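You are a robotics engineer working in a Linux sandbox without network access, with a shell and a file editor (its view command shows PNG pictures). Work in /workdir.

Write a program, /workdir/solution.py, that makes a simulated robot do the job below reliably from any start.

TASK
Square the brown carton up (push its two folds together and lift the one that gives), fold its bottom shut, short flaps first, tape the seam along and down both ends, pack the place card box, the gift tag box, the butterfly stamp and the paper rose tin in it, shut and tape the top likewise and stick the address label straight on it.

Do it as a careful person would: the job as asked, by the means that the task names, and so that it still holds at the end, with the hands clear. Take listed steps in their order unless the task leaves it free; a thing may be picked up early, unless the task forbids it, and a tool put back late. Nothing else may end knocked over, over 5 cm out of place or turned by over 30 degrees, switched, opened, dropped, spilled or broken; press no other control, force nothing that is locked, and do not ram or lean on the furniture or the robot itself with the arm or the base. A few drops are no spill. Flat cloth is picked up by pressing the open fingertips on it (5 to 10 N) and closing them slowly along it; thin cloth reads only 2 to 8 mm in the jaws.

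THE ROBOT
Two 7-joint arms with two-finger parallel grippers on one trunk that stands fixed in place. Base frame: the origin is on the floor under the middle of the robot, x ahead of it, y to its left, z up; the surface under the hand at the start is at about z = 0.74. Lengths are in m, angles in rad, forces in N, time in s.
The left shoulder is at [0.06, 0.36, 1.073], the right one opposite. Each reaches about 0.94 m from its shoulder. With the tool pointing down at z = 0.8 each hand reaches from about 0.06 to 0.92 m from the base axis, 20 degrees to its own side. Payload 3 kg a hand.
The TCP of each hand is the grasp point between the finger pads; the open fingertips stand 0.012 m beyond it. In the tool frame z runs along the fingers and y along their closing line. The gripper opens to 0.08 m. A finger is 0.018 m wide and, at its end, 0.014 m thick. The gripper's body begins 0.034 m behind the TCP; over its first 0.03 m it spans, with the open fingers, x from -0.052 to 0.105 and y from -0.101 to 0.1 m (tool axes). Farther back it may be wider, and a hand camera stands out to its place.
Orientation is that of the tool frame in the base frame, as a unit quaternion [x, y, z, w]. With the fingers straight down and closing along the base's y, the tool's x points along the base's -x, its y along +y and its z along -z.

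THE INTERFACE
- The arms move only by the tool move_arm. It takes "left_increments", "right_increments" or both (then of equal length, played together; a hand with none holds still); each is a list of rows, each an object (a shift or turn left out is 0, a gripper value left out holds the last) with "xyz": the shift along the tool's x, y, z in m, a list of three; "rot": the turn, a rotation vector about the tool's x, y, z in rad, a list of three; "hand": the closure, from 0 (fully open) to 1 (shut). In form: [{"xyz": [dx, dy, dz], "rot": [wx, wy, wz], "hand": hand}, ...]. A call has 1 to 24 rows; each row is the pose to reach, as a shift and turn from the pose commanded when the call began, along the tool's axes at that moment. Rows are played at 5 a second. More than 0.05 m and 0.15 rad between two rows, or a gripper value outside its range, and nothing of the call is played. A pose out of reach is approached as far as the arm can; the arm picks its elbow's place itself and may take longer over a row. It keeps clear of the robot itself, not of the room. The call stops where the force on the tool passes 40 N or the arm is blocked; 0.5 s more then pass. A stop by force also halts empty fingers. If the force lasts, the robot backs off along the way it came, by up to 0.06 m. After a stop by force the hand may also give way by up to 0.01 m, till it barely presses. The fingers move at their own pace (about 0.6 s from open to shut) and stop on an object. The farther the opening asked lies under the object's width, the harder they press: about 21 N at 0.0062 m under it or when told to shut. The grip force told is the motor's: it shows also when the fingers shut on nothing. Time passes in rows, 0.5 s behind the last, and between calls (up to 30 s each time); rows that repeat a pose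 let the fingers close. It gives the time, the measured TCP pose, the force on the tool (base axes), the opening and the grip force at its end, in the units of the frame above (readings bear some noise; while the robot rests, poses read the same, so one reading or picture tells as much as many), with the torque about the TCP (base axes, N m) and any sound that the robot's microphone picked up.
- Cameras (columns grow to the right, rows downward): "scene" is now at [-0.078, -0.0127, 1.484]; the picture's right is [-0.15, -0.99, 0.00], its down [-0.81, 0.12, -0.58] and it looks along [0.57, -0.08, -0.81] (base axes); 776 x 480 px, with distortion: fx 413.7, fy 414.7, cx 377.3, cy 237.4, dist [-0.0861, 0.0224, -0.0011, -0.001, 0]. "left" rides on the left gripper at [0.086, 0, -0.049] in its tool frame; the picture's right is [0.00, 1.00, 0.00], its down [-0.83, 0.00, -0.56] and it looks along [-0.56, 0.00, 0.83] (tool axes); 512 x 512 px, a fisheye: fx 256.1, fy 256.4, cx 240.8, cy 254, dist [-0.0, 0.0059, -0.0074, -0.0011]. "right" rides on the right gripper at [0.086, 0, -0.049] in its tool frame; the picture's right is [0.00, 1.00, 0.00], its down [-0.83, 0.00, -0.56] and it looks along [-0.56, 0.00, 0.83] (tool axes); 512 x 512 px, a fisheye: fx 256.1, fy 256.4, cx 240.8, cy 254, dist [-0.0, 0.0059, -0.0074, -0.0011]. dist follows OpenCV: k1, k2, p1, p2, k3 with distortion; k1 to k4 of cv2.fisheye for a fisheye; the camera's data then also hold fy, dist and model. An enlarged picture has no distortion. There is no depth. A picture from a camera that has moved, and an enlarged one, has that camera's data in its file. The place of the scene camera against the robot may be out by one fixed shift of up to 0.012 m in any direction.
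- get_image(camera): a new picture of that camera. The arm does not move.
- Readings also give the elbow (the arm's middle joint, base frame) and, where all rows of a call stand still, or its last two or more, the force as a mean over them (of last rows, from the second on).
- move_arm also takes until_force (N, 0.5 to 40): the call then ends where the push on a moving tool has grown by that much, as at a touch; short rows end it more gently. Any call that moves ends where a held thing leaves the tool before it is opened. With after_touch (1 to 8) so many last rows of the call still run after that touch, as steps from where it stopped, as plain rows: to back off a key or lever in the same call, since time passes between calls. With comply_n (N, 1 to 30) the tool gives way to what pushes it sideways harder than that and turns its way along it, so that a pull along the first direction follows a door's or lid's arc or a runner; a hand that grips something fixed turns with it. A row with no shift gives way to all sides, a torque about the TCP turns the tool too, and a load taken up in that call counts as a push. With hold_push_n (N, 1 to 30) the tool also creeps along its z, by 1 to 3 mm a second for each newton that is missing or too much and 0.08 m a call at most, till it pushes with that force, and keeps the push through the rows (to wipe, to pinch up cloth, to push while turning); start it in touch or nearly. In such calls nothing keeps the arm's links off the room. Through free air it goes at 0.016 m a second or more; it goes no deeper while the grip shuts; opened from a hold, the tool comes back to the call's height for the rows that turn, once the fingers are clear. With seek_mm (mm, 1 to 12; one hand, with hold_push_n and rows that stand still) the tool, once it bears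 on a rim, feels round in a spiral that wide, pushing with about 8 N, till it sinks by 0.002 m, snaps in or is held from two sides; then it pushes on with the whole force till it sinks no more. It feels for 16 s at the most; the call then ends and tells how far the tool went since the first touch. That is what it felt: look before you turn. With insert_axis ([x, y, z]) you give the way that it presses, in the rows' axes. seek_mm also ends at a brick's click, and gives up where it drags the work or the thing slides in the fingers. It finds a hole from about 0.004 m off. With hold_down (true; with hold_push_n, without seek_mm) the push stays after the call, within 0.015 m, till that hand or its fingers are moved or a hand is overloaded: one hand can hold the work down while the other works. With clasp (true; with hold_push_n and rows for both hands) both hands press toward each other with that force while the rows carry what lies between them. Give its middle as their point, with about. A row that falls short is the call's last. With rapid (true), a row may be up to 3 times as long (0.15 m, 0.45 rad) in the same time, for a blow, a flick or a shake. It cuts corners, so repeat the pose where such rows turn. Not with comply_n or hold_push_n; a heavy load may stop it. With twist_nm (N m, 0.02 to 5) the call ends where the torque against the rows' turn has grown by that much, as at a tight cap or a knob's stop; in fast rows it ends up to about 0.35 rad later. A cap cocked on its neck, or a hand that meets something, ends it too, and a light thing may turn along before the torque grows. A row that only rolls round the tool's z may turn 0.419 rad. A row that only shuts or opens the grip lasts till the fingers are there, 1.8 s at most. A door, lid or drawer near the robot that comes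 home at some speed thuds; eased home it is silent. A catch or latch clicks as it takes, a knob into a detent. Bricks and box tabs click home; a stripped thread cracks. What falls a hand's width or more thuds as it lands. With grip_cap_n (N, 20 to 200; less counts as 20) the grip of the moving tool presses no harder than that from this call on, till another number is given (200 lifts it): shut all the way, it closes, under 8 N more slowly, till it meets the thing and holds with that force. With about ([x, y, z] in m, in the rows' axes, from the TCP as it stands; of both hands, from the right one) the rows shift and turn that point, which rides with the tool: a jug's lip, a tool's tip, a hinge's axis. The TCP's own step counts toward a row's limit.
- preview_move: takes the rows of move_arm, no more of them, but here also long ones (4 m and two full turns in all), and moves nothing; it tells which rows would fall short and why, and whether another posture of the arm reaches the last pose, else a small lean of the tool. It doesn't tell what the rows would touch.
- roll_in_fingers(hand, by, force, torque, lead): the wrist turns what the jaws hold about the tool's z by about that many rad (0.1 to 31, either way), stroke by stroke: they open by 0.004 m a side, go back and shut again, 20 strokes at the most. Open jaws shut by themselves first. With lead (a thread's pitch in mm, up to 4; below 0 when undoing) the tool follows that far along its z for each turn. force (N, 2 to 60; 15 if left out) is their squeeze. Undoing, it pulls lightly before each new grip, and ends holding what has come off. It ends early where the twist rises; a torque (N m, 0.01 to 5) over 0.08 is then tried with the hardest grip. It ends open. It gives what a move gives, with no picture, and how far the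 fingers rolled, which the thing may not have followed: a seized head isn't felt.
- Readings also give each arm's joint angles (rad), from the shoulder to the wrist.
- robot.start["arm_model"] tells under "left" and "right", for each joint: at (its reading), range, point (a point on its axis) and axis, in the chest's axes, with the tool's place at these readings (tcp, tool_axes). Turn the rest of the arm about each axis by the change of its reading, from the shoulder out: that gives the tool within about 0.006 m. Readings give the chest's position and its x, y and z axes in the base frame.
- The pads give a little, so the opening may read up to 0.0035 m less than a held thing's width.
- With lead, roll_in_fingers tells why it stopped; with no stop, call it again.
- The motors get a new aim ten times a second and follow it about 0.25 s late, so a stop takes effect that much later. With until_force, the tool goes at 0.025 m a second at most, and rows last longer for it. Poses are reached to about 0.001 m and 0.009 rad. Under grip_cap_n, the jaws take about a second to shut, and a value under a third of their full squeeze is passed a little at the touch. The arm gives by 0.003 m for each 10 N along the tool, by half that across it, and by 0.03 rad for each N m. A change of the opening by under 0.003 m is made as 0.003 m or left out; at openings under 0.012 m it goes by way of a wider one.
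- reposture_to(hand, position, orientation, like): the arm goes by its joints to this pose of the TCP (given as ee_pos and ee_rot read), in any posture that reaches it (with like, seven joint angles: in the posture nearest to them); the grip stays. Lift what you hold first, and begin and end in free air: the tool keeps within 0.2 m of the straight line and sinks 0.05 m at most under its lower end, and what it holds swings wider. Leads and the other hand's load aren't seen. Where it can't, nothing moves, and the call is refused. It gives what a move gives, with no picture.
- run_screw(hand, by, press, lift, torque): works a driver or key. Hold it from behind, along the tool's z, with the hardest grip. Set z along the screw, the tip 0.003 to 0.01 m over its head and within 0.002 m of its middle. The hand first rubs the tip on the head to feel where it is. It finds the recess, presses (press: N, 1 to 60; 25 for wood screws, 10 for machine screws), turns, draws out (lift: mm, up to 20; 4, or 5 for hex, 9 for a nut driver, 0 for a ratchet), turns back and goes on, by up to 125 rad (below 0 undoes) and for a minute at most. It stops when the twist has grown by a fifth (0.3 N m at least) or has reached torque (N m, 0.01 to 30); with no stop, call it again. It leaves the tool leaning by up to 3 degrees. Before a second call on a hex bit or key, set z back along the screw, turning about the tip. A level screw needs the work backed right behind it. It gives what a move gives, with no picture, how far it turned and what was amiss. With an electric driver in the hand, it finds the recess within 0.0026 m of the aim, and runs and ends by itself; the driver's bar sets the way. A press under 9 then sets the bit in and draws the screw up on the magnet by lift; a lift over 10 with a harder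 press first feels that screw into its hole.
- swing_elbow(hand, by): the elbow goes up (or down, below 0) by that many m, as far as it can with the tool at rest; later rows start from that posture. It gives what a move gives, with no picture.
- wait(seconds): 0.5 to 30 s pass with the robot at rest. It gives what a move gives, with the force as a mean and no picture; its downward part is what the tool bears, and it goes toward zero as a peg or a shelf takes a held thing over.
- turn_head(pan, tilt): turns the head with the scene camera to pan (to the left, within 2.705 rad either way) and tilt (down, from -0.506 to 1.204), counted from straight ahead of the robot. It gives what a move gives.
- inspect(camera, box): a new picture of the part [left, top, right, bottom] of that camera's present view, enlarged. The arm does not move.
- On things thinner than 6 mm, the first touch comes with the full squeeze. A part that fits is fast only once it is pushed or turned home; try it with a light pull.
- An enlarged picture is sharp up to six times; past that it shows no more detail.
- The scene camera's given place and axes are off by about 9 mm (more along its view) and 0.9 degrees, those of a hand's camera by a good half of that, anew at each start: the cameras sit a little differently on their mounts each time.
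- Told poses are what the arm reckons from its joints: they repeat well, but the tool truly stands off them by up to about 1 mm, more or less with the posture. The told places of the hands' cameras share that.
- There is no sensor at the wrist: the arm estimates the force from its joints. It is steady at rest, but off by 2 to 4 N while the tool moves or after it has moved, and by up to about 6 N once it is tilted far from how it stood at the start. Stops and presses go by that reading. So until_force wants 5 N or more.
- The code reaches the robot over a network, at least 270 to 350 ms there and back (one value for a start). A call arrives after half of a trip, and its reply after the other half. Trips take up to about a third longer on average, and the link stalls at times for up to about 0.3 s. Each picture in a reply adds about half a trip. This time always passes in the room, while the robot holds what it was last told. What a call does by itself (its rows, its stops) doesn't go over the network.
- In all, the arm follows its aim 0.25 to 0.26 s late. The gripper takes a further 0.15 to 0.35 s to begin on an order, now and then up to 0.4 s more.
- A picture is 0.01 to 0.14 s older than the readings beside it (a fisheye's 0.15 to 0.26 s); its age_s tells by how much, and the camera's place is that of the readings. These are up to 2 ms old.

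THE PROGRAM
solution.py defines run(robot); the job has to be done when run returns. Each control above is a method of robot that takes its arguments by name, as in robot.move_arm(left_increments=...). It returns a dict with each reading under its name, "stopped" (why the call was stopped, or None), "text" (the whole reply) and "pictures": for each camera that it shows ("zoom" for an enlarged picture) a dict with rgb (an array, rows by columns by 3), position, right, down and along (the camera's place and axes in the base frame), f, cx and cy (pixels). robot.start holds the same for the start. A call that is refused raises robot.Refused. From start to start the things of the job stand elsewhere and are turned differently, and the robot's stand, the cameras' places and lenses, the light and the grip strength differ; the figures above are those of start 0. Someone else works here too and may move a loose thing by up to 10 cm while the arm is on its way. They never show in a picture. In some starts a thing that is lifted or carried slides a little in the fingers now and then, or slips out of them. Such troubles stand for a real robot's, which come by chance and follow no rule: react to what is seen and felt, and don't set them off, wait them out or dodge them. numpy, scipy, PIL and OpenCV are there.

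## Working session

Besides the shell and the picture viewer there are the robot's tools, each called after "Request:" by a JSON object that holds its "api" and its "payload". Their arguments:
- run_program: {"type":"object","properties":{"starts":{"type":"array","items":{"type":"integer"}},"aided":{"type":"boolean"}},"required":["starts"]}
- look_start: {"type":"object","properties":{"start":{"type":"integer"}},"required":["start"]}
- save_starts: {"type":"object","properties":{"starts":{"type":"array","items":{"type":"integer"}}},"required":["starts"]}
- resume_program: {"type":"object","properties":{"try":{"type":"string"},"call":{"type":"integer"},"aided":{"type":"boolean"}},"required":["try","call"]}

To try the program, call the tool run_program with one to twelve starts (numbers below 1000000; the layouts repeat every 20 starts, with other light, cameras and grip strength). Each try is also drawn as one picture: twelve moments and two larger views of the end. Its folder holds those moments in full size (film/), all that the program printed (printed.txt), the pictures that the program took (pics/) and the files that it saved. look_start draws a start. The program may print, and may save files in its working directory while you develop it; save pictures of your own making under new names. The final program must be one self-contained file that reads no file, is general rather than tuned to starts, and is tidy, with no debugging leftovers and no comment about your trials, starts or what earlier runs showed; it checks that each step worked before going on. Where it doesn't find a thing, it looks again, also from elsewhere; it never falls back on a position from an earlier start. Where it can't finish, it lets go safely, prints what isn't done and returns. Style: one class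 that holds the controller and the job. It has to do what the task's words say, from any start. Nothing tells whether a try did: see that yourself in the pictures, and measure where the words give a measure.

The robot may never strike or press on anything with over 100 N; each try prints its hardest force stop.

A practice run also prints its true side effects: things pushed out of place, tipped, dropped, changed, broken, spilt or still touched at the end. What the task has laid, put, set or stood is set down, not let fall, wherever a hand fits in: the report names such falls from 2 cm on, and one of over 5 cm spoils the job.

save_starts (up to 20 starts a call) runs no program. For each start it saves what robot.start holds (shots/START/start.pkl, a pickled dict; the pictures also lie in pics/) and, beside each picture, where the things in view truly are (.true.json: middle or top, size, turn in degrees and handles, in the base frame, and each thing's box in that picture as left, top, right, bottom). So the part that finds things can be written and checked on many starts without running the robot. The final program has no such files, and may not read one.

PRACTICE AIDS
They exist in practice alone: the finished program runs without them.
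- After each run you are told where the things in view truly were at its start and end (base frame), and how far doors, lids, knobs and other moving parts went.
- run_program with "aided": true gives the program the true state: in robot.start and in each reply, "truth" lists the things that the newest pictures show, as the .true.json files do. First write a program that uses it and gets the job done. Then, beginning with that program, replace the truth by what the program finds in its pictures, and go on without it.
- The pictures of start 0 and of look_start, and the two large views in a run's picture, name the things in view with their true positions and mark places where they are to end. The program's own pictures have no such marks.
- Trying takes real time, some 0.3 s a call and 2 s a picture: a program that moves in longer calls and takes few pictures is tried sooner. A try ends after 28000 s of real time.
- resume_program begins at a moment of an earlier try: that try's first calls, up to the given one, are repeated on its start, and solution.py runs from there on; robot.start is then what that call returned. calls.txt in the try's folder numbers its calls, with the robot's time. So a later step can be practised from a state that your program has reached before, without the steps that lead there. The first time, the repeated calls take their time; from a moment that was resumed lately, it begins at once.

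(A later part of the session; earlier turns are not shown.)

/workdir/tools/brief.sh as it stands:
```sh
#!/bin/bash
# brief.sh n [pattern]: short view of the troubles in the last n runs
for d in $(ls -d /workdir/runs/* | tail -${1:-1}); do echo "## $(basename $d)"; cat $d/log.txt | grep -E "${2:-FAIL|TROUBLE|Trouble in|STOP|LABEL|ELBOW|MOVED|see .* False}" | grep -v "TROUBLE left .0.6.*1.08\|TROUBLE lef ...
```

Request:
{"api": "run_program", "payload": {"starts": [110,111,112,113,114,115,116,117,118,119], "aided": true}}

```text
start 110: the program ran to its end; ended at 1390 s after 610 calls; force stops 0; side effects: none; picture: runs/092_start110/film.png
truly, at the start (base frame, m): brown carton middle [0.439, 0.207, 0.742], turned -79.0 degrees; place card box middle [0.639, 0.53, 0.762], turned -140.0 degrees; brown carton inside top [0.395, 0.198, 0.818], turned -79.0 degrees; gift tag box middle [0.569, 0.467, 0.76], turned -140.0 degrees; butterfly stamp middle [0.554, 0.631, 0.759], turned -135.0 degrees; paper rose tin middle [0.482, 0.57, 0.762], turned -140.0 degrees; address label middle [0.406, -0.306, 0.815], turned -82.0 degrees; carton leaflet middle [0.705, 0.156, 0.873], turned -89.0 degrees; brown carton back top flap middle [0.555, 0.077, 0.751], turned to -0.0 degrees (shut 90.0, open 0.0); brown carton back wall middle [0.468, 0.06, 0.751], turned to 178.0 degrees (shut 90.0, open 0.0); red parcel tape gun middle [0.414, -0.124, 0.769], turned -12.0 degrees; brown carton back bottom flap middle [0.381, 0.042, 0.751], turned to 0.0 degrees (shut 90.0, open 0.0); order board middle [0.563, 0.547, 0.743], turned -140.0 degrees; brown carton front top flap middle [0.526, 0.224, 0.742], turned to 0.0 degrees (shut 90.0, open 0.0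); brown carton left top flap middle [0.515, 0.258, 0.748], turned to 0.0 degrees (shut 90.0, open 0.0); brown carton left wall middle [0.432, 0.241, 0.748], turned to 2.0 degrees (shut 90.0, open 0.0)
truly, at the end (base frame, m): brown carton middle [0.498, 0.216, 0.792], turned -107.0 degrees; address label middle [0.454, 0.218, 0.845], turned 163.0 degrees; brown carton left top flap middle [0.447, 0.305, 0.839], turned to 90.0 degrees (shut 90.0, open 0.0); brown carton front top flap middle [0.462, 0.227, 0.843], turned to 90.3 degrees (shut 90.0, open 0.0); brown carton left wall middle [0.457, 0.342, 0.792], turned to 87.5 degrees (shut 90.0, open 0.0); brown carton back top flap middle [0.386, 0.244, 0.843], turned to 90.1 degrees (shut 90.0, open 0.0); label feeder middle [0.432, -0.302, 0.777], turned -82.0 degrees; carton leaflet middle [0.705, 0.156, 0.873], turned -89.0 degrees; order board middle [0.563, 0.547, 0.743], turned -140.0 degrees; tea towel middle [0.695, -0.586, 0.756], its own corners [[0.67, -0.513, 0.741], [0.567, -0.609, 0.741], [0.812, -0.639, 0.744], [0.743, -0.471, 0.742]], 28% lying open; brown carton right top flap middle [0.4, 0.166, 0.839], turned to 90.0 degrees (shut 90.0, open 0.0); brown carton back wall middle [0.35, 0.256, 0.792], turned to 92.5 degrees (shut 90.0, open 0.0); red parcel tape gun middle [0.43, -0.121, 0.769], turned -11.0 degrees; brown carton right wall middle [0.39, 0.129, 0.792], turned to 87.5 degrees (shut 90.0, open 0.0)
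truly, parts that move: brown carton back top flap turns from 90 (shut) to 0 (open) degrees: -0 at the start, -88.1 to 90.3 on the way, 90.1 at the end; brown carton back wall turns from 90 (shut) to 0 (open) degrees: 178 at the start, 45.6 to 178 on the way, 92.5 at the end; brown carton back bottom flap turns from 90 (shut) to 0 (open) degrees: 0 at the start, 0 to 90.3 on the way, 90 at the end; brown carton front top flap turns from 90 (shut) to 0 (open) degrees: 0 at the start, -85 to 90.3 on the way, 90.3 at the end; brown carton left top flap turns from 90 (shut) to 0 (open) degrees: 0 at the start, 0 to 167.2 on the way, 90 at the end; brown carton left wall turns from 90 (shut) to 0 (open) degrees: 2 at the start, 2 to 134.4 on the way, 87.5 at the end; brown carton right bottom flap turns from 90 (shut) to 0 (open) degrees: -0 at the start, -0 to 168.5 on the way, 89.7 at the end; brown carton right wall turns from 90 (shut) to 0 (open) degrees: 2 at the start, 2 to 91.6 on the way, 87.5 at the end

start 111: the program ran to its end; ended at 1153 s after 526 calls; force stops 0; side effects: none; picture: runs/092_start111/film.png
truly, at the start (base frame, m): brown carton middle [0.634, 0.079, 0.742], turned -90.0 degrees; place card box middle [0.631, 0.294, 0.762], turned 123.0 degrees; brown carton inside top [0.589, 0.079, 0.818], turned -90.0 degrees; gift tag box middle [0.578, 0.372, 0.76], turned 123.0 degrees; butterfly stamp middle [0.742, 0.365, 0.759], turned 128.0 degrees; paper rose tin middle [0.691, 0.445, 0.762], turned 123.0 degrees; address label middle [0.632, -0.492, 0.815], turned -112.0 degrees; brown carton back wall middle [0.632, -0.071, 0.751], turned to 178.0 degrees (shut 90.0, open 0.0); brown carton back top flap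 middle [0.721, -0.072, 0.751], turned to 0.0 degrees (shut 90.0, open 0.0); brown carton back bottom flap middle [0.544, -0.071, 0.751], turned to 0.0 degrees (shut 90.0, open 0.0); order board middle [0.658, 0.367, 0.743], turned 123.0 degrees; red parcel tape gun middle [0.626, -0.315, 0.769], turned -7.0 degrees; brown carton front top flap middle [0.722, 0.078, 0.742], turned to 0.0 degrees (shut 90.0, open 0.0); carton leaflet middle [0.947, 0.001, 0.873], turned -90.0 degrees; brown carton left wall middle [0.634, 0.114, 0.748], turned to 2.0 degrees (shut 90.0, open 0.0); brown carton left top flap middle [0.719, 0.113, 0.748], turned to 0.0 degrees (shut 90.0, open 0.0)
truly, at the end (base frame, m): brown carton middle [0.648, 0.042, 0.792], turned -107.0 degrees; paper rose tin middle [0.558, 0.066, 0.82], turned -60.0 degrees; address label middle [0.608, 0.049, 0.845], turned -17.0 degrees; label feeder middle [0.655, -0.501, 0.777], turned -112.0 degrees; red parcel tape gun middle [0.63, -0.321, 0.769], turned -6.0 degrees; order board middle [0.658, 0.367, 0.743], turned 123.0 degrees; brown carton left top flap middle [0.597, 0.132, 0.839], turned to 90.0 degrees (shut 90.0, open 0.0); brown carton left wall middle [0.607, 0.169, 0.792], turned to 87.5 degrees (shut 90.0, open 0.0); brown carton back top flap middle [0.536, 0.071, 0.843], turned to 90.1 degrees (shut 90.0, open 0.0); brown carton front top flap middle [0.612, 0.054, 0.843], turned to 90.3 degrees (shut 90.0, open 0.0); brown carton back wall middle [0.5, 0.082, 0.793], turned to 92.5 degrees (shut 90.0, open 0.0)
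truly, parts that move: brown carton back wall turns from 90 (shut) to 0 (open) degrees: 178 at the start, 45.7 to 178 on the way, 92.5 at the end; brown carton back top flap turns from 90 (shut) to 0 (open) degrees: 0 at the start, -87.7 to 90.3 on the way, 90.1 at the end; brown carton back bottom flap turns from 90 (shut) to 0 (open) degrees: 0 at the start, 0 to 90.3 on the way, 89.9 at the end; brown carton front top flap turns from 90 (shut) to 0 (open) degrees: 0 at the start, -87.5 to 90.3 on the way, 90.3 at the end; brown carton left wall turns from 90 (shut) to 0 (open) degrees: 2 at the start, 2 to 134.3 on the way, 87.5 at the end; brown carton left top flap turns from 90 (shut) to 0 (open) degrees: 0 at the start, 0 to 164.1 on the way, 90 at the end; brown carton left bottom flap turns from 90 (shut) to 0 (open) degrees: 0 at the start, 0 to 171.2 on the way, 89.7 at the end; brown carton right bottom flap turns from 90 (shut) to 0 (open) degrees: -0 at the start, -0 to 168 on the way, 89.7 at the end

start 112: the program ran to its end; ended at 1308 s after 615 calls; force stops 0; side effects: none; picture: runs/092_start112/film.png
truly, at the start (base frame, m): brown carton middle [0.487, 0.25, 0.742], turned -83.0 degrees; place card box middle [0.551, 0.504, 0.762], turned 99.0 degrees; brown carton inside top [0.443, 0.245, 0.818], turned -83.0 degrees; gift tag box middle [0.534, 0.597, 0.76], turned 99.0 degrees; butterfly stamp middle [0.681, 0.524, 0.759], turned 104.0 degrees; paper rose tin middle [0.667, 0.617, 0.762], turned 99.0 degrees; address label middle [0.476, -0.317, 0.815], turned -105.0 degrees; brown carton back wall middle [0.505, 0.101, 0.751], turned to 178.0 degrees (shut 90.0, open 0.0); brown carton back bottom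 flap middle [0.416, 0.091, 0.751], turned to 0.0 degrees (shut 90.0, open 0.0); brown carton back top flap middle [0.593, 0.111, 0.751], turned to 0.0 degrees (shut 90.0, open 0.0); red parcel tape gun middle [0.477, -0.132, 0.769], turned 10.0 degrees; carton leaflet middle [0.776, 0.078, 0.873], turned -95.0 degrees; brown carton front bottom flap middle [0.399, 0.24, 0.742], turned to 0.0 degrees (shut 90.0, open 0.0); order board middle [0.605, 0.56, 0.743], turned 99.0 degrees; brown carton left wall middle [0.483, 0.285, 0.748], turned to 2.0 degrees (shut 90.0, open 0.0); brown carton front top flap middle [0.576, 0.26, 0.742], turned to 0.0 degrees (shut 90.0, open 0.0)
truly, at the end (base frame, m): brown carton middle [0.589, 0.198, 0.792], turned -108.0 degrees; address label middle [0.547, 0.204, 0.845], turned 162.0 degrees; brown carton left top flap middle [0.539, 0.289, 0.839], turned to 90.0 degrees (shut 90.0, open 0.0); brown carton left wall middle [0.55, 0.326, 0.792], turned to 87.8 degrees (shut 90.0, open 0.0); brown carton front top flap middle [0.552, 0.21, 0.843], turned to 90.3 degrees (shut 90.0, open 0.0); brown carton back top flap middle [0.477, 0.229, 0.843], turned to 90.2 degrees (shut 90.0, open 0.0); label feeder middle [0.501, -0.323, 0.777], turned -105.0 degrees; brown carton right top flap middle [0.491, 0.15, 0.838], turned to 91.1 degrees (shut 90.0, open 0.0); brown carton back wall middle [0.441, 0.241, 0.792], turned to 92.2 degrees (shut 90.0, open 0.0); order board middle [0.605, 0.56, 0.743], turned 99.0 degrees; brown carton back bottom flap middle [0.477, 0.229, 0.742], turned to 90.0 degrees (shut 90.0, open 0.0); tea towel middle [0.745, -0.586, 0.756], its own corners [[0.72, -0.513, 0.741], [0.617, -0.609, 0.741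], [0.862, -0.639, 0.744], [0.793, -0.471, 0.742]], 28% lying open; brown carton right wall middle [0.48, 0.113, 0.792], turned to 87.8 degrees (shut 90.0, open 0.0); red parcel tape gun middle [0.478, -0.117, 0.769], turned 10.0 degrees; carton leaflet middle [0.776, 0.078, 0.873], turned -95.0 degrees
truly, parts that move: brown carton back wall turns from 90 (shut) to 0 (open) degrees: 178 at the start, 45.7 to 178 on the way, 92.2 at the end; brown carton back bottom flap turns from 90 (shut) to 0 (open) degrees: 0 at the start, 0 to 90.3 on the way, 90 at the end; brown carton back top flap turns from 90 (shut) to 0 (open) degrees: 0 at the start, -87.9 to 90.4 on the way, 90.2 at the end; brown carton front bottom flap turns from 90 (shut) to 0 (open) degrees: 0 at the start, 0 to 90.3 on the way, 90 at the end; brown carton left wall turns from 90 (shut) to 0 (open) degrees: 2 at the start, 2 to 134.3 on the way, 87.8 at the end; brown carton front top flap turns from 90 (shut) to 0 (open) degrees: 0 at the start, -85.4 to 90.3 on the way, 90.3 at the end; brown carton left top flap turns from 90 (shut) to 0 (open) degrees: 0 at the start, 0 to 165.1 on the way, 90 at the end; brown carton left bottom flap turns from 90 (shut) to 0 (open) degrees: 0 at the start, 0 to 170.6 on the way, 89.7 at the end

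start 113: the program ran to its end; ended at 1263 s after 570 calls; force stops 0; side effects: none; picture: runs/092_start113/film.png
truly, at the start (base frame, m): brown carton middle [0.416, 0.106, 0.742], turned -80.0 degrees; place card box middle [0.405, 0.375, 0.762], turned 122.0 degrees; brown carton inside top [0.372, 0.098, 0.818], turned -80.0 degrees; gift tag box middle [0.353, 0.454, 0.76], turned 122.0 degrees; butterfly stamp middle [0.518, 0.445, 0.759], turned 127.0 degrees; paper rose tin middle [0.468, 0.525, 0.762], turned 122.0 degrees; address label middle [0.459, -0.399, 0.815], turned -115.0 degrees; order board middle [0.433, 0.448, 0.743], turned 122.0 degrees; brown carton back top flap middle [0.531, -0.026, 0.751], turned to 0.0 degrees (shut 90.0, open 0.0); brown carton back wall middle [0.443, -0.042, 0.751], turned to 178.0 degrees (shut 90.0, open 0.0); brown carton back bottom flap middle [0.356, -0.058, 0.751], turned to 0.0 degrees (shut 90.0, open 0.0); brown carton front top flap middle [0.504, 0.122, 0.742], turned to 0.0 degrees (shut 90.0, open 0.0); red parcel tape gun middle [0.443, -0.21, 0.769], turned -6.0 degrees; carton leaflet middle [0.748, 0.004, 0.873], turned -98.0 degrees; brown carton left top flap middle [0.493, 0.156, 0.748], turned to 0.0 degrees (shut 90.0, open 0.0); brown carton left wall middle [0.41, 0.14, 0.748], turned to 2.0 degrees (shut 90.0, open 0.0)
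truly, at the end (base frame, m): brown carton middle [0.558, 0.095, 0.792], turned -107.0 degrees; address label middle [0.518, 0.101, 0.845], turned 163.0 degrees; label feeder middle [0.483, -0.41, 0.777], turned -115.0 degrees; brown carton left top flap middle [0.506, 0.186, 0.839], turned to 90.0 degrees (shut 90.0, open 0.0); brown carton left wall middle [0.516, 0.223, 0.792], turned to 88.1 degrees (shut 90.0, open 0.0); order board middle [0.433, 0.448, 0.743], turned 122.0 degrees; red parcel tape gun middle [0.444, -0.218, 0.769], turned -10.0 degrees; brown carton front top flap middle [0.522, 0.106, 0.843], turned to 90.3 degrees (shut 90.0, open 0.0); brown carton back top flap middle [0.446, 0.124, 0.843], turned to 90.1 degrees (shut 90.0, open 0.0); brown carton back wall middle [0.41, 0.136, 0.792], turned to 91.9 degrees (shut 90.0, open 0.0); tea towel middle [0.695, -0.686, 0.756], its own corners [[0.67, -0.613, 0.741], [0.567, -0.709, 0.741], [0.812, -0.739, 0.744], [0.743, -0.571, 0.742]], 28% lying open
truly, parts that move: brown carton back top flap turns from 90 (shut) to 0 (open) degrees: 0 at the start, -86.2 to 90.3 on the way, 90.1 at the end; brown carton back wall turns from 90 (shut) to 0 (open) degrees: 178 at the start, 45.9 to 178 on the way, 91.9 at the end; brown carton back bottom flap turns from 90 (shut) to 0 (open) degrees: 0 at the start, 0 to 90.3 on the way, 90 at the end; brown carton front top flap turns from 90 (shut) to 0 (open) degrees: 0 at the start, -87.1 to 90.3 on the way, 90.3 at the end; brown carton left top flap turns from 90 (shut) to 0 (open) degrees: 0 at the start, 0 to 168.6 on the way, 90 at the end; brown carton left wall turns from 90 (shut) to 0 (open) degrees: 2 at the start, 2 to 134.1 on the way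, 88.1 at the end; brown carton front bottom flap turns from 90 (shut) to 0 (open) degrees: 0 at the start, 0 to 90.4 on the way, 90 at the end; brown carton right bottom flap turns from 90 (shut) to 0 (open) degrees: -0 at the start, -0 to 162.8 on the way, 89.7 at the end

start 114: the program ran to its end; ended at 1262 s after 541 calls; force stops 0; side effects: none; picture: runs/092_start114/film.png
truly, at the start (base frame, m): brown carton middle [0.415, 0.064, 0.742], turned -66.0 degrees; place card box middle [0.416, 0.329, 0.762], turned 81.0 degrees; brown carton inside top [0.374, 0.046, 0.818], turned -66.0 degrees; gift tag box middle [0.428, 0.423, 0.76], turned 81.0 degrees; butterfly stamp middle [0.546, 0.309, 0.759], turned 86.0 degrees; paper rose tin middle [0.561, 0.402, 0.762], turned 81.0 degrees; address label middle [0.499, -0.448, 0.815], turned -82.0 degrees; brown carton back bottom flap middle [0.393, -0.109, 0.751], turned to 0.0 degrees (shut 90.0, open 0.0); brown carton back wall middle [0.475, -0.074, 0.751], turned to 178.0 degrees (shut 90.0, open 0.0); order board middle [0.484, 0.366, 0.743], turned 81.0 degrees; brown carton front bottom flap middle [0.333, 0.028, 0.742], turned to 0.0 degrees (shut 90.0, open 0.0); brown carton left bottom flap middle [0.323, 0.062, 0.748], turned to 0.0 degrees (shut 90.0, open 0.0); brown carton left wall middle [0.401, 0.096, 0.748], turned to 2.0 degrees (shut 90.0, open 0.0); brown carton back top flap middle [0.556, -0.038, 0.751], turned to 0.0 degrees (shut 90.0, open 0.0); brown carton front top flap middle [0.496, 0.099, 0.742], turned to 0.0 degrees (shut 90.0, open 0.0); brown carton left top flap middle [0.479, 0.13, 0.748], turned to 0.0 degrees (shut 90.0, open 0.0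)
truly, at the end (base frame, m): brown carton middle [0.586, 0.045, 0.792], turned -108.0 degrees; paper rose tin middle [0.495, 0.069, 0.819], turned -103.0 degrees; address label middle [0.552, 0.052, 0.845], turned -18.0 degrees; label feeder middle [0.523, -0.445, 0.777], turned -82.0 degrees; red parcel tape gun middle [0.511, -0.253, 0.769], turned 5.0 degrees; order board middle [0.484, 0.366, 0.743], turned 81.0 degrees; brown carton left top flap middle [0.535, 0.135, 0.839], turned to 90.0 degrees (shut 90.0, open 0.0); brown carton left wall middle [0.545, 0.172, 0.792], turned to 87.5 degrees (shut 90.0, open 0.0); brown carton front top flap middle [0.549, 0.057, 0.843], turned to 90.3 degrees (shut 90.0, open 0.0); brown carton back top flap middle [0.474, 0.074, 0.843], turned to 90.1 degrees (shut 90.0, open 0.0)
truly, parts that move: brown carton back bottom flap turns from 90 (shut) to 0 (open) degrees: 0 at the start, 0 to 90.3 on the way, 89.9 at the end; brown carton back wall turns from 90 (shut) to 0 (open) degrees: 178 at the start, 45.1 to 178 on the way, 92.5 at the end; brown carton front bottom flap turns from 90 (shut) to 0 (open) degrees: 0 at the start, 0 to 90.3 on the way, 90 at the end; brown carton left bottom flap turns from 90 (shut) to 0 (open) degrees: 0 at the start, 0 to 166.4 on the way, 89.7 at the end; brown carton left wall turns from 90 (shut) to 0 (open) degrees: 2 at the start, 2 to 134.9 on the way, 87.5 at the end; brown carton back top flap turns from 90 (shut) to 0 (open) degrees: 0 at the start, -87 to 90.4 on the way, 90.1 at the end; brown carton front top flap turns from 90 (shut) to 0 (open) degrees: 0 at the start, -86.1 to 90.3 on the way, 90.3 at the end; brown carton left top flap turns from 90 (shut) to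 0 (open) degrees: 0 at the start, 0 to 166 on the way, 90 at the end

start 115: the program ran to its end; ended at 386 s after 163 calls; force stops 0; side effects: none; picture: runs/092_start115/film.png
truly, at the start (base frame, m): brown carton middle [0.49, 0.012, 0.742], turned -77.0 degrees; place card box middle [0.546, 0.298, 0.762], turned 94.0 degrees; brown carton inside top [0.447, 0.001, 0.818], turned -77.0 degrees; gift tag box middle [0.537, 0.391, 0.76], turned 94.0 degrees; butterfly stamp middle [0.677, 0.306, 0.759], turned 99.0 degrees; paper rose tin middle [0.672, 0.4, 0.762], turned 94.0 degrees; address label middle [0.538, -0.516, 0.815], turned -81.0 degrees; carton leaflet middle [0.76, -0.045, 0.873], turned -87.0 degrees; brown carton back top flap middle [0.611, -0.114, 0.751], turned to -0.0 degrees (shut 90.0, open 0.0); red parcel tape gun middle [0.56, -0.345, 0.769], turned -3.0 degrees; brown carton back wall middle [0.525, -0.134, 0.751], turned to 178.0 degrees (shut 90.0, open 0.0); order board middle [0.605, 0.348, 0.743], turned 94.0 degrees; brown carton back bottom flap middle [0.438, -0.155, 0.751], turned to 0.0 degrees (shut 90.0, open 0.0); brown carton left top flap middle [0.565, 0.065, 0.748], turned to 0.0 degrees (shut 90.0, open 0.0); brown carton left wall middle [0.482, 0.046, 0.748], turned to 2.0 degrees (shut 90.0, open 0.0); brown carton front top flap middle [0.577, 0.032, 0.742], turned to 0.0 degrees (shut 90.0, open 0.0)
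truly, at the end (base frame, m): brown carton middle [0.432, 0.075, 0.866], turned -105.0 degrees; place card box middle [0.546, 0.298, 0.762], turned 94.0 degrees; brown carton inside top [0.506, 0.055, 0.911], turned -105.0 degrees; gift tag box middle [0.537, 0.391, 0.76], turned 94.0 degrees; butterfly stamp middle [0.677, 0.306, 0.759], turned 99.0 degrees; paper rose tin middle [0.672, 0.4, 0.762], turned 94.0 degrees; address label middle [0.538, -0.516, 0.815], turned -81.0 degrees; red parcel tape gun middle [0.561, -0.331, 0.769], turned -3.0 degrees; label feeder middle [0.563, -0.512, 0.777], turned -81.0 degrees; brown carton left wall middle [0.534, 0.16, 0.866], turned to 87.4 degrees (shut 90.0, open 0.0); brown carton left bottom flap middle [0.523, 0.124, 0.913], turned to 89.6 degrees (shut 90.0, open 0.0); order board middle [0.605, 0.348, 0.743], turned 94.0 degrees; brown carton front bottom flap middle [0.462, 0.067, 0.94], turned to 53.3 degrees (shut 90.0, open 0.0); brown carton left top flap middle [0.534, 0.16, 0.782], turned to 0.0 degrees (shut 90.0, open 0.0); brown carton back bottom flap middle [0.549, 0.037, 0.94], turned to 53.3 degrees (shut 90.0, open 0.0); brown carton right wall middle [0.477, -0.056, 0.866], turned to 87.4 degrees (shut 90.0, open 0.0)
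truly, parts that move: brown carton back top flap turns from 90 (shut) to 0 (open) degrees: -0 at the start, -0.4 to 1.2 on the way, 0 at the end; brown carton back wall turns from 90 (shut) to 0 (open) degrees: 178 at the start, 45.5 to 178 on the way, 92.6 at the end; brown carton back bottom flap turns from 90 (shut) to 0 (open) degrees: 0 at the start, 0 to 90.3 on the way, 53.3 at the end; brown carton left top flap turns from 90 (shut) to 0 (open) degrees: 0 at the start, 0 to 0 on the way, 0 at the end; brown carton left wall turns from 90 (shut) to 0 (open) degrees: 2 at the start, 2 to 134.5 on the way, 87.4 at the end; brown carton front top flap turns from 90 (shut) to 0 (open) degrees: 0 at the start, 0 to 1.6 on the way, 1.4 at the end; brown carton right wall turns from 90 (shut) to 0 (open) degrees: 2 at the start, 2 to 90 on the way, 87.4 at the end; brown carton right top flap turns from 90 (shut) to 0 (open) degrees: -0 at the start, -0 to -0 on the way, 0 at the end

start 116: the program ran to its end; ended at 1202 s after 573 calls; force stops 0; side effects: none; picture: runs/092_start116/film.png
truly, at the start (base frame, m): brown carton middle [0.51, 0.17, 0.742], turned -90.0 degrees; place card box middle [0.686, 0.567, 0.762], turned -45.0 degrees; brown carton inside top [0.465, 0.17, 0.818], turned -90.0 degrees; gift tag box middle [0.755, 0.503, 0.76], turned -45.0 degrees; butterfly stamp middle [0.593, 0.473, 0.759], turned -40.0 degrees; paper rose tin middle [0.66, 0.407, 0.762], turned -45.0 degrees; address label middle [0.544, -0.335, 0.815], turned -90.0 degrees; brown carton back wall middle [0.51, 0.02, 0.751], turned to 178.0 degrees (shut 90.0, open 0.0); brown carton back bottom flap middle [0.421, 0.02, 0.751],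 turned to 0.0 degrees (shut 90.0, open 0.0); brown carton back top flap middle [0.599, 0.02, 0.751], turned to 0.0 degrees (shut 90.0, open 0.0); brown carton front bottom flap middle [0.421, 0.17, 0.742], turned to 0.0 degrees (shut 90.0, open 0.0); brown carton left wall middle [0.51, 0.205, 0.748], turned to 2.0 degrees (shut 90.0, open 0.0); brown carton left bottom flap middle [0.425, 0.205, 0.748], turned to 0.0 degrees (shut 90.0, open 0.0); brown carton front top flap middle [0.599, 0.17, 0.742], turned to 0.0 degrees (shut 90.0, open 0.0); brown carton left top flap middle [0.595, 0.205, 0.748], turned to 0.0 degrees (shut 90.0, open 0.0); red parcel tape gun middle [0.53, -0.19, 0.769], turned 0.0 degrees
truly, at the end (base frame, m): brown carton middle [0.589, 0.207, 0.792], turned -106.0 degrees; paper rose tin middle [0.499, 0.229, 0.819], turned 89.0 degrees; address label middle [0.548, 0.217, 0.845], turned -16.0 degrees; brown carton left top flap middle [0.537, 0.297, 0.839], turned to 89.9 degrees (shut 90.0, open 0.0); brown carton left wall middle [0.546, 0.334, 0.792], turned to 88.1 degrees (shut 90.0, open 0.0); brown carton front top flap middle [0.552, 0.218, 0.843], turned to 90.2 degrees (shut 90.0, open 0.0); label feeder middle [0.57, -0.335, 0.777], turned -90.0 degrees; brown carton back top flap middle [0.477, 0.235, 0.843], turned to 90.2 degrees (shut 90.0, open 0.0); order board middle [0.676, 0.49, 0.743], turned -45.0 degrees; brown carton right top flap middle [0.493, 0.156, 0.839], turned to 89.9 degrees (shut 90.0, open 0.0); brown carton back wall middle [0.44, 0.246, 0.792], turned to 91.9 degrees (shut 90.0, open 0.0); red parcel tape gun middle [0.52, -0.182, 0.769], turned -1.0 degrees; brown carton back bottom flap middle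 [0.477, 0.235, 0.742], turned to 90.0 degrees (shut 90.0, open 0.0); brown carton right wall middle [0.483, 0.119, 0.792], turned to 88.1 degrees (shut 90.0, open 0.0); tea towel middle [0.795, -0.636, 0.756], its own corners [[0.77, -0.563, 0.741], [0.667, -0.659, 0.741], [0.912, -0.689, 0.744], [0.843, -0.521, 0.742]], 28% lying open
truly, parts that move: brown carton back wall turns from 90 (shut) to 0 (open) degrees: 178 at the start, 46.3 to 178 on the way, 91.9 at the end; brown carton back bottom flap turns from 90 (shut) to 0 (open) degrees: 0 at the start, 0 to 90.3 on the way, 90 at the end; brown carton back top flap turns from 90 (shut) to 0 (open) degrees: 0 at the start, -87 to 90.3 on the way, 90.2 at the end; brown carton front bottom flap turns from 90 (shut) to 0 (open) degrees: 0 at the start, 0 to 90.3 on the way, 90 at the end; brown carton left wall turns from 90 (shut) to 0 (open) degrees: 2 at the start, 2 to 133.7 on the way, 88.1 at the end; brown carton left bottom flap turns from 90 (shut) to 0 (open) degrees: 0 at the start, 0 to 169.6 on the way, 89.7 at the end; brown carton front top flap turns from 90 (shut) to 0 (open) degrees: 0 at the start, -85.8 to 90.3 on the way, 90.2 at the end; brown carton left top flap turns from 90 (shut) to 0 (open) degrees: 0 at the start, 0 to 163.5 on the way, 89.9 at the end

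start 117: the program ran to its end; ended at 1218 s after 537 calls; force stops 0; side effects: none; picture: runs/092_start117/film.png
truly, at the start (base frame, m): brown carton middle [0.529, 0.083, 0.742], turned -105.0 degrees; place card box middle [0.623, 0.389, 0.762], turned -81.0 degrees; brown carton inside top [0.486, 0.095, 0.818], turned -105.0 degrees; gift tag box middle [0.641, 0.297, 0.76], turned -81.0 degrees; butterfly stamp middle [0.493, 0.368, 0.759], turned -76.0 degrees; paper rose tin middle [0.508, 0.275, 0.762], turned -81.0 degrees; address label middle [0.572, -0.517, 0.815], turned -75.0 degrees; brown carton back top flap middle [0.576, -0.085, 0.751], turned to 0.0 degrees (shut 90.0, open 0.0); brown carton back wall middle [0.49, -0.062, 0.751], turned to 178.0 degrees (shut 90.0, open 0.0); brown carton back bottom flap middle [0.404, -0.039, 0.751], turned to 0.0 degrees (shut 90.0, open 0.0); red parcel tape gun middle [0.526, -0.306, 0.769], turned 2.0 degrees; order board middle [0.57, 0.333, 0.743], turned -81.0 degrees; brown carton front top flap middle [0.614, 0.06, 0.742], turned to 0.0 degrees (shut 90.0, open 0.0); brown carton left top flap middle [0.62, 0.095, 0.748], turned to 0.0 degrees (shut 90.0, open 0.0); brown carton left wall middle [0.538, 0.117, 0.748], turned to 2.0 degrees (shut 90.0, open 0.0); carton leaflet middle [0.818, -0.02, 0.873], turned -91.0 degrees
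truly, at the end (base frame, m): brown carton middle [0.579, 0.038, 0.792], turned -106.0 degrees; paper rose tin middle [0.487, 0.059, 0.819], turned 53.0 degrees; address label middle [0.54, 0.041, 0.845], turned -17.0 degrees; label feeder middle [0.597, -0.511, 0.777], turned -75.0 degrees; red parcel tape gun middle [0.526, -0.308, 0.769], turned 4.0 degrees; order board middle [0.57, 0.333, 0.743], turned -81.0 degrees; brown carton left top flap middle [0.527, 0.127, 0.839], turned to 89.9 degrees (shut 90.0, open 0.0); brown carton left wall middle [0.536, 0.164, 0.792], turned to 87.5 degrees (shut 90.0, open 0.0); brown carton front top flap middle [0.543, 0.048, 0.843], turned to 90.2 degrees (shut 90.0, open 0.0); brown carton back top flap middle [0.467, 0.064, 0.843], turned to 90.1 degrees (shut 90.0, open 0.0)
truly, parts that move: brown carton back top flap turns from 90 (shut) to 0 (open) degrees: 0 at the start, -87.8 to 90.4 on the way, 90.1 at the end; brown carton back wall turns from 90 (shut) to 0 (open) degrees: 178 at the start, 45.6 to 178 on the way, 92.5 at the end; brown carton back bottom flap turns from 90 (shut) to 0 (open) degrees: 0 at the start, 0 to 90.3 on the way, 90 at the end; brown carton front top flap turns from 90 (shut) to 0 (open) degrees: 0 at the start, -86.1 to 90.3 on the way, 90.2 at the end; brown carton left top flap turns from 90 (shut) to 0 (open) degrees: 0 at the start, 0 to 164.9 on the way, 89.9 at the end; brown carton left wall turns from 90 (shut) to 0 (open) degrees: 2 at the start, 2 to 134.4 on the way, 87.5 at the end; brown carton left bottom flap turns from 90 (shut) to 0 (open) degrees: 0 at the start, 0 to 165.7 on the way, 89.7 at the end; brown carton front bottom flap turns from 90 (shut) to 0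 (open) degrees: 0 at the start, 0 to 90.3 on the way, 90 at the end

start 118: the program ran to its end; ended at 1250 s after 582 calls; force stops 0; side effects: none; picture: runs/092_start118/film.png
truly, at the start (base frame, m): brown carton middle [0.452, 0.01, 0.742], turned -79.0 degrees; place card box middle [0.463, 0.24, 0.762], turned 148.0 degrees; brown carton inside top [0.408, 0.001, 0.818], turned -79.0 degrees; gift tag box middle [0.381, 0.287, 0.76], turned 148.0 degrees; butterfly stamp middle [0.533, 0.352, 0.759], turned 153.0 degrees; paper rose tin middle [0.453, 0.402, 0.762], turned 148.0 degrees; address label middle [0.501, -0.527, 0.815], turned -70.0 degrees; order board middle [0.456, 0.318, 0.743], turned 148.0 degrees; brown carton back top flap middle [0.567, -0.12, 0.751], turned to 0.0 degrees (shut 90.0, open 0.0); brown carton back wall middle [0.48, -0.137, 0.751], turned to 178.0 degrees (shut 90.0, open 0.0); brown carton back bottom flap middle [0.393, -0.154, 0.751], turned to 0.0 degrees (shut 90.0, open 0.0); brown carton front top flap middle [0.539, 0.027, 0.742], turned to 0.0 degrees (shut 90.0, open 0.0); carton leaflet middle [0.767, 0.033, 0.873], turned -94.0 degrees; red parcel tape gun middle [0.487, -0.323, 0.769], turned 6.0 degrees; brown carton left top flap middle [0.528, 0.06, 0.748], turned to 0.0 degrees (shut 90.0, open 0.0); brown carton left wall middle [0.445, 0.044, 0.748], turned to 2.0 degrees (shut 90.0, open 0.0)
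truly, at the end (base frame, m): brown carton middle [0.499, -0.01, 0.792], turned -108.0 degrees; paper rose tin middle [0.409, 0.017, 0.819], turned -35.0 degrees; address label middle [0.459, -0.003, 0.845], turned -18.0 degrees; label feeder middle [0.525, -0.518, 0.777], turned -70.0 degrees; red parcel tape gun middle [0.487, -0.324, 0.769], turned 6.0 degrees; order board middle [0.456, 0.318, 0.743], turned 148.0 degrees; brown carton left wall middle [0.458, 0.117, 0.792], turned to 87.5 degrees (shut 90.0, open 0.0); brown carton left top flap middle [0.448, 0.08, 0.839], turned to 90.6 degrees (shut 90.0, open 0.0)
truly, parts that move: brown carton back top flap turns from 90 (shut) to 0 (open) degrees: 0 at the start, -88.4 to 90.3 on the way, 90.1 at the end; brown carton back wall turns from 90 (shut) to 0 (open) degrees: 178 at the start, 45.5 to 178 on the way, 92.5 at the end; brown carton back bottom flap turns from 90 (shut) to 0 (open) degrees: 0 at the start, 0 to 90.3 on the way, 90 at the end; brown carton front top flap turns from 90 (shut) to 0 (open) degrees: 0 at the start, -87.5 to 90.3 on the way, 90.3 at the end; brown carton left top flap turns from 90 (shut) to 0 (open) degrees: 0 at the start, 0 to 171.1 on the way, 90.6 at the end; brown carton left wall turns from 90 (shut) to 0 (open) degrees: 2 at the start, 2 to 134.5 on the way, 87.5 at the end; brown carton right top flap turns from 90 (shut) to 0 (open) degrees: -0 at the start, -0 to 165.7 on the way, 90 at the end; brown carton right bottom flap turns from 90 (shut) to 0 (open) degrees: -0 at the start, -0 to 166.3 on the way, 89.7 at the end

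start 119: the program ran to its end; ended at 1358 s after 590 calls; force stops 0; side effects: none; picture: runs/092_start119/film.png
truly, at the start (base frame, m): brown carton middle [0.356, 0.149, 0.742], turned -85.0 degrees; place card box middle [0.442, 0.388, 0.762], turned 100.0 degrees; brown carton inside top [0.312, 0.146, 0.818], turned -85.0 degrees; gift tag box middle [0.423, 0.48, 0.76], turned 100.0 degrees; butterfly stamp middle [0.572, 0.41, 0.759], turned 105.0 degrees; paper rose tin middle [0.556, 0.502, 0.762], turned 100.0 degrees; address label middle [0.468, -0.418, 0.815], turned -94.0 degrees; brown carton back top flap middle [0.457, 0.008, 0.751], turned to 0.0 degrees (shut 90.0, open 0.0); carton leaflet middle [0.722, 0.074, 0.873], turned -83.0 degrees; brown carton back wall middle [0.369, 0.0, 0.751], turned to 178.0 degrees (shut 90.0, open 0.0); brown carton front top flap middle [0.445, 0.157, 0.742], turned to 0.0 degrees (shut 90.0, open 0.0); order board middle [0.495, 0.444, 0.743], turned 100.0 degrees; brown carton left top flap middle [0.438, 0.192, 0.748], turned to 0.0 degrees (shut 90.0, open 0.0); brown carton left wall middle [0.353, 0.184, 0.748], turned to 2.0 degrees (shut 90.0, open 0.0); brown carton back bottom flap middle [0.28, -0.008, 0.751], turned to 0.0 degrees (shut 90.0, open 0.0); red parcel tape gun middle [0.402, -0.231, 0.769], turned 0.0 degrees
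truly, at the end (base frame, m): brown carton middle [0.498, 0.12, 0.792], turned -108.0 degrees; paper rose tin middle [0.41, 0.143, 0.819], turned -82.0 degrees; address label middle [0.461, 0.131, 0.845], turned -18.0 degrees; label feeder middle [0.494, -0.42, 0.777], turned -94.0 degrees; brown carton left top flap middle [0.448, 0.21, 0.839], turned to 90.0 degrees (shut 90.0, open 0.0); brown carton left wall middle [0.458, 0.247, 0.792], turned to 87.6 degrees (shut 90.0, open 0.0); order board middle [0.495, 0.444, 0.743], turned 100.0 degrees; brown carton front top flap middle [0.462, 0.131, 0.843], turned to 90.3 degrees (shut 90.0, open 0.0); red parcel tape gun middle [0.404, -0.239, 0.769], turned -5.0 degrees; brown carton back top flap middle [0.386, 0.149, 0.843], turned to 90.1 degrees (shut 90.0, open 0.0); carton leaflet middle [0.722, 0.074, 0.873], turned -83.0 degrees; tea towel middle [0.695, -0.686, 0.756], its own corners [[0.67, -0.613, 0.741], [0.567, -0.709, 0.741], [0.812, -0.739, 0.744], [0.743, -0.571, 0.742]], 28% lying open
truly, parts that move: brown carton back top flap turns from 90 (shut) to 0 (open) degrees: 0 at the start, -86.5 to 90.3 on the way, 90.1 at the end; brown carton back wall turns from 90 (shut) to 0 (open) degrees: 178 at the start, 45.8 to 178 on the way, 92.4 at the end; brown carton front top flap turns from 90 (shut) to 0 (open) degrees: 0 at the start, -85.8 to 90.3 on the way, 90.3 at the end; brown carton left top flap turns from 90 (shut) to 0 (open) degrees: 0 at the start, 0 to 165.1 on the way, 90 at the end; brown carton left wall turns from 90 (shut) to 0 (open) degrees: 2 at the start, 2 to 134.2 on the way, 87.6 at the end; brown carton back bottom flap turns from 90 (shut) to 0 (open) degrees: 0 at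 the start, 0 to 90.3 on the way, 90 at the end; brown carton right wall turns from 90 (shut) to 0 (open) degrees: 2 at the start, 2 to 134.2 on the way, 87.6 at the end; brown carton right top flap turns from 90 (shut) to 0 (open) degrees: -0 at the start, -0 to 169.7 on the way, 90.9 at the end
```

```bash
cd /workdir; tools/brief.sh 10 "FAIL|TROUBLE|Trouble|STOP|LABEL|ELBOW|MOVED|Not done" 14
```

```text
## 092_start110
 #109 STOP stopped in row 8 (right hand): the held thing left the tool [tape_half, stroke, take_gun, move]
TROUBLE at call 109 t 275 [tape_half:1354, stroke:1322, take_gun:1239, move:332, check_loads:349]
TROUBLE left [0.477 0.299 0.936] [ 0.7 -1.8 5.3] [-1.64 1.26 1.62 2.5 -0.94 1.14 -1.13]
TROUBLE right [ 0.382 -0.092 0.997] [ 1.1 -2.7 0.7] [ 1.33 -0.49 -0.74 2.75 -0.2 0.53 -2.31]
Trouble: the gun slipped out of the right hand.
 #548 STOP stopped in row 5 (right hand): the force on the tool changed by as much as was asked [tape_half, put_gun_down, play, move]
LABEL off [11. -5. 2.] yaw 0.0 [0.845, 0.845]
## 092_start111
LABEL off [ 6. -2. 2.] yaw 0.0 [0.845, 0.845]
## 092_start112
TROUBLE at call 580 t 1249 [smooth_label:1481, hover:930, move:339]
TROUBLE right [0.546 0.165 1.053] [-1.8 -0.8 -0.1] [ 1.59 1.36 -1.76 1.24 1.43 1.82 2.07]
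Trouble: the right hand fell short of its pose.
TROUBLE at call 594 t 1273 [smooth_label:1481, hover:930, move:339]
TROUBLE right [0.547 0.166 1.05 ] [-2.8 -0.3 -1.1] [ 1.58 1.38 -1.78 1.24 1.45 1.83 2.07]
Trouble: the right hand fell short of its pose.
TROUBLE at call 608 t 1294 [smooth_label:1481, hover:930, move:339]
TROUBLE right [0.547 0.166 1.051] [ 0.4 -0.1 -1.5] [ 1.58 1.4 -1.8 1.24 1.48 1.84 2.07]
Trouble: the right hand fell short of its pose.
FAILED at call 614 RuntimeError(gave up: stick the label on) []
## 092_start113
 #428 STOP stopped in row 5 (left hand): the held thing left the tool [attempt, turn_on, move]
 #430 STOP stopped in row 5 (left hand): the held thing left the tool [attempt, turn_on, move]
 #433 STOP stopped in row 4 (left hand): the held thing left the tool [attempt, turn_on, move]
LABEL off [ 6. -2. 2.] yaw 0.0 [0.844, 0.845]
## 092_start114
 #417 STOP stopped in row 1 (right hand): the held thing left the tool [attempt, turn_on, move]
LABEL off [4. 4. 2.] yaw 0.0 [0.845, 0.845]
## 092_start115
TROUBLE at call 113 t 267 [tape_half:1354, stroke:1322, take_gun:1236, grasp_gun:1200, grasp:1175, play:919, move:339]
TROUBLE left [0.524 0.118 0.933] [ 1.1 -1.1 14.5] [-1.07 1.13 1.49 2.28 -0.94 0.92 -0.85]
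TROUBLE right [ 0.515 -0.347 0.839] [ 0.5 -0.9 -0.1] [ 0.29 0.34 -0.24 2.8 -0.01 -0.57 -3. ]
Trouble: the right hand fell short of its pose.
TROUBLE at call 134 t 319 [tape_half:1354, stroke:1322, take_gun:1236, grasp_gun:1200, grasp:1175, play:919, move:339]
TROUBLE left [0.523 0.118 0.934] [ 1.1 -1.6 10.2] [-1.08 1.14 1.49 2.28 -0.94 0.92 -0.86]
TROUBLE right [ 0.518 -0.349 0.845] [-0.2 0.2 1.1] [-0.08 0.32 0.19 2.79 0.26 -0.57 -3.27]
Trouble: the right hand fell short of its pose.
TROUBLE at call 155 t 368 [tape_half:1354, stroke:1322, take_gun:1236, grasp_gun:1200, grasp:1175, play:919, move:339]
TROUBLE left [0.525 0.118 0.933] [ 1.9 0. 15.2] [-1.07 1.13 1.49 2.28 -0.93 0.92 -0.87]
TROUBLE right [ 0.519 -0.347 0.844] [0.7 0.3 0. ] [-0.03 0.32 0.14 2.79 0.22 -0.57 -3.23]
Trouble: the right hand fell short of its pose.
FAILED at call 162 RuntimeError(gave up: tape the bottom) []
## 092_start116
 #405 STOP stopped in row 6 (right hand): the force on the tool changed by as much as was asked [tape_half, put_gun_down, play, move]
TROUBLE at call 538 t 1146 [smooth_label:1481, hover:930, move:339]
TROUBLE right [0.548 0.174 1.052] [-1.2 1.4 0.4] [ 1.57 1.33 -1.72 1.19 1.4 1.79 2.07]
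Trouble: the right hand fell short of its pose.
TROUBLE at call 552 t 1168 [smooth_label:1481, hover:930, move:339]
TROUBLE right [0.547 0.177 1.052] [-1.1 2.2 -0.1] [ 1.56 1.36 -1.76 1.18 1.44 1.82 2.08]
Trouble: the right hand fell short of its pose.
TROUBLE at call 566 t 1189 [smooth_label:1481, hover:930, move:339]
TROUBLE right [0.545 0.177 1.052] [-0.4 0.7 -0.2] [ 1.56 1.39 -1.79 1.19 1.48 1.84 2.07]
Trouble: the right hand fell short of its pose.
FAILED at call 572 RuntimeError(gave up: stick the label on) []
## 092_start117
LABEL off [ 8. -1. 2.] yaw -1.0 [0.844, 0.845]
## 092_start118
LABEL off [ 5. -2. 2.] yaw 0.0 [0.844, 0.845]
## 092_start119
 #192 STOP stopped in row 3 (right hand): the held thing left the tool [turn_on, play, move]
 #300 STOP stopped in row 7 (left hand): the force on the tool changed by as much as was asked [grasp, play, move]
 #304 MOVED place card box [30.7 17.9 2. ] err place 0.5 1.6 -0.2 [pack, grasp]
 #444 STOP stopped in row 5 (left hand): the held thing left the tool [attempt, turn_on, move]
 #449 STOP stopped in row 3 (left hand): the held thing left the tool [turn_on, play, move]
LABEL off [ 0. -1. 2.] yaw 0.0 [0.844, 0.845]
```

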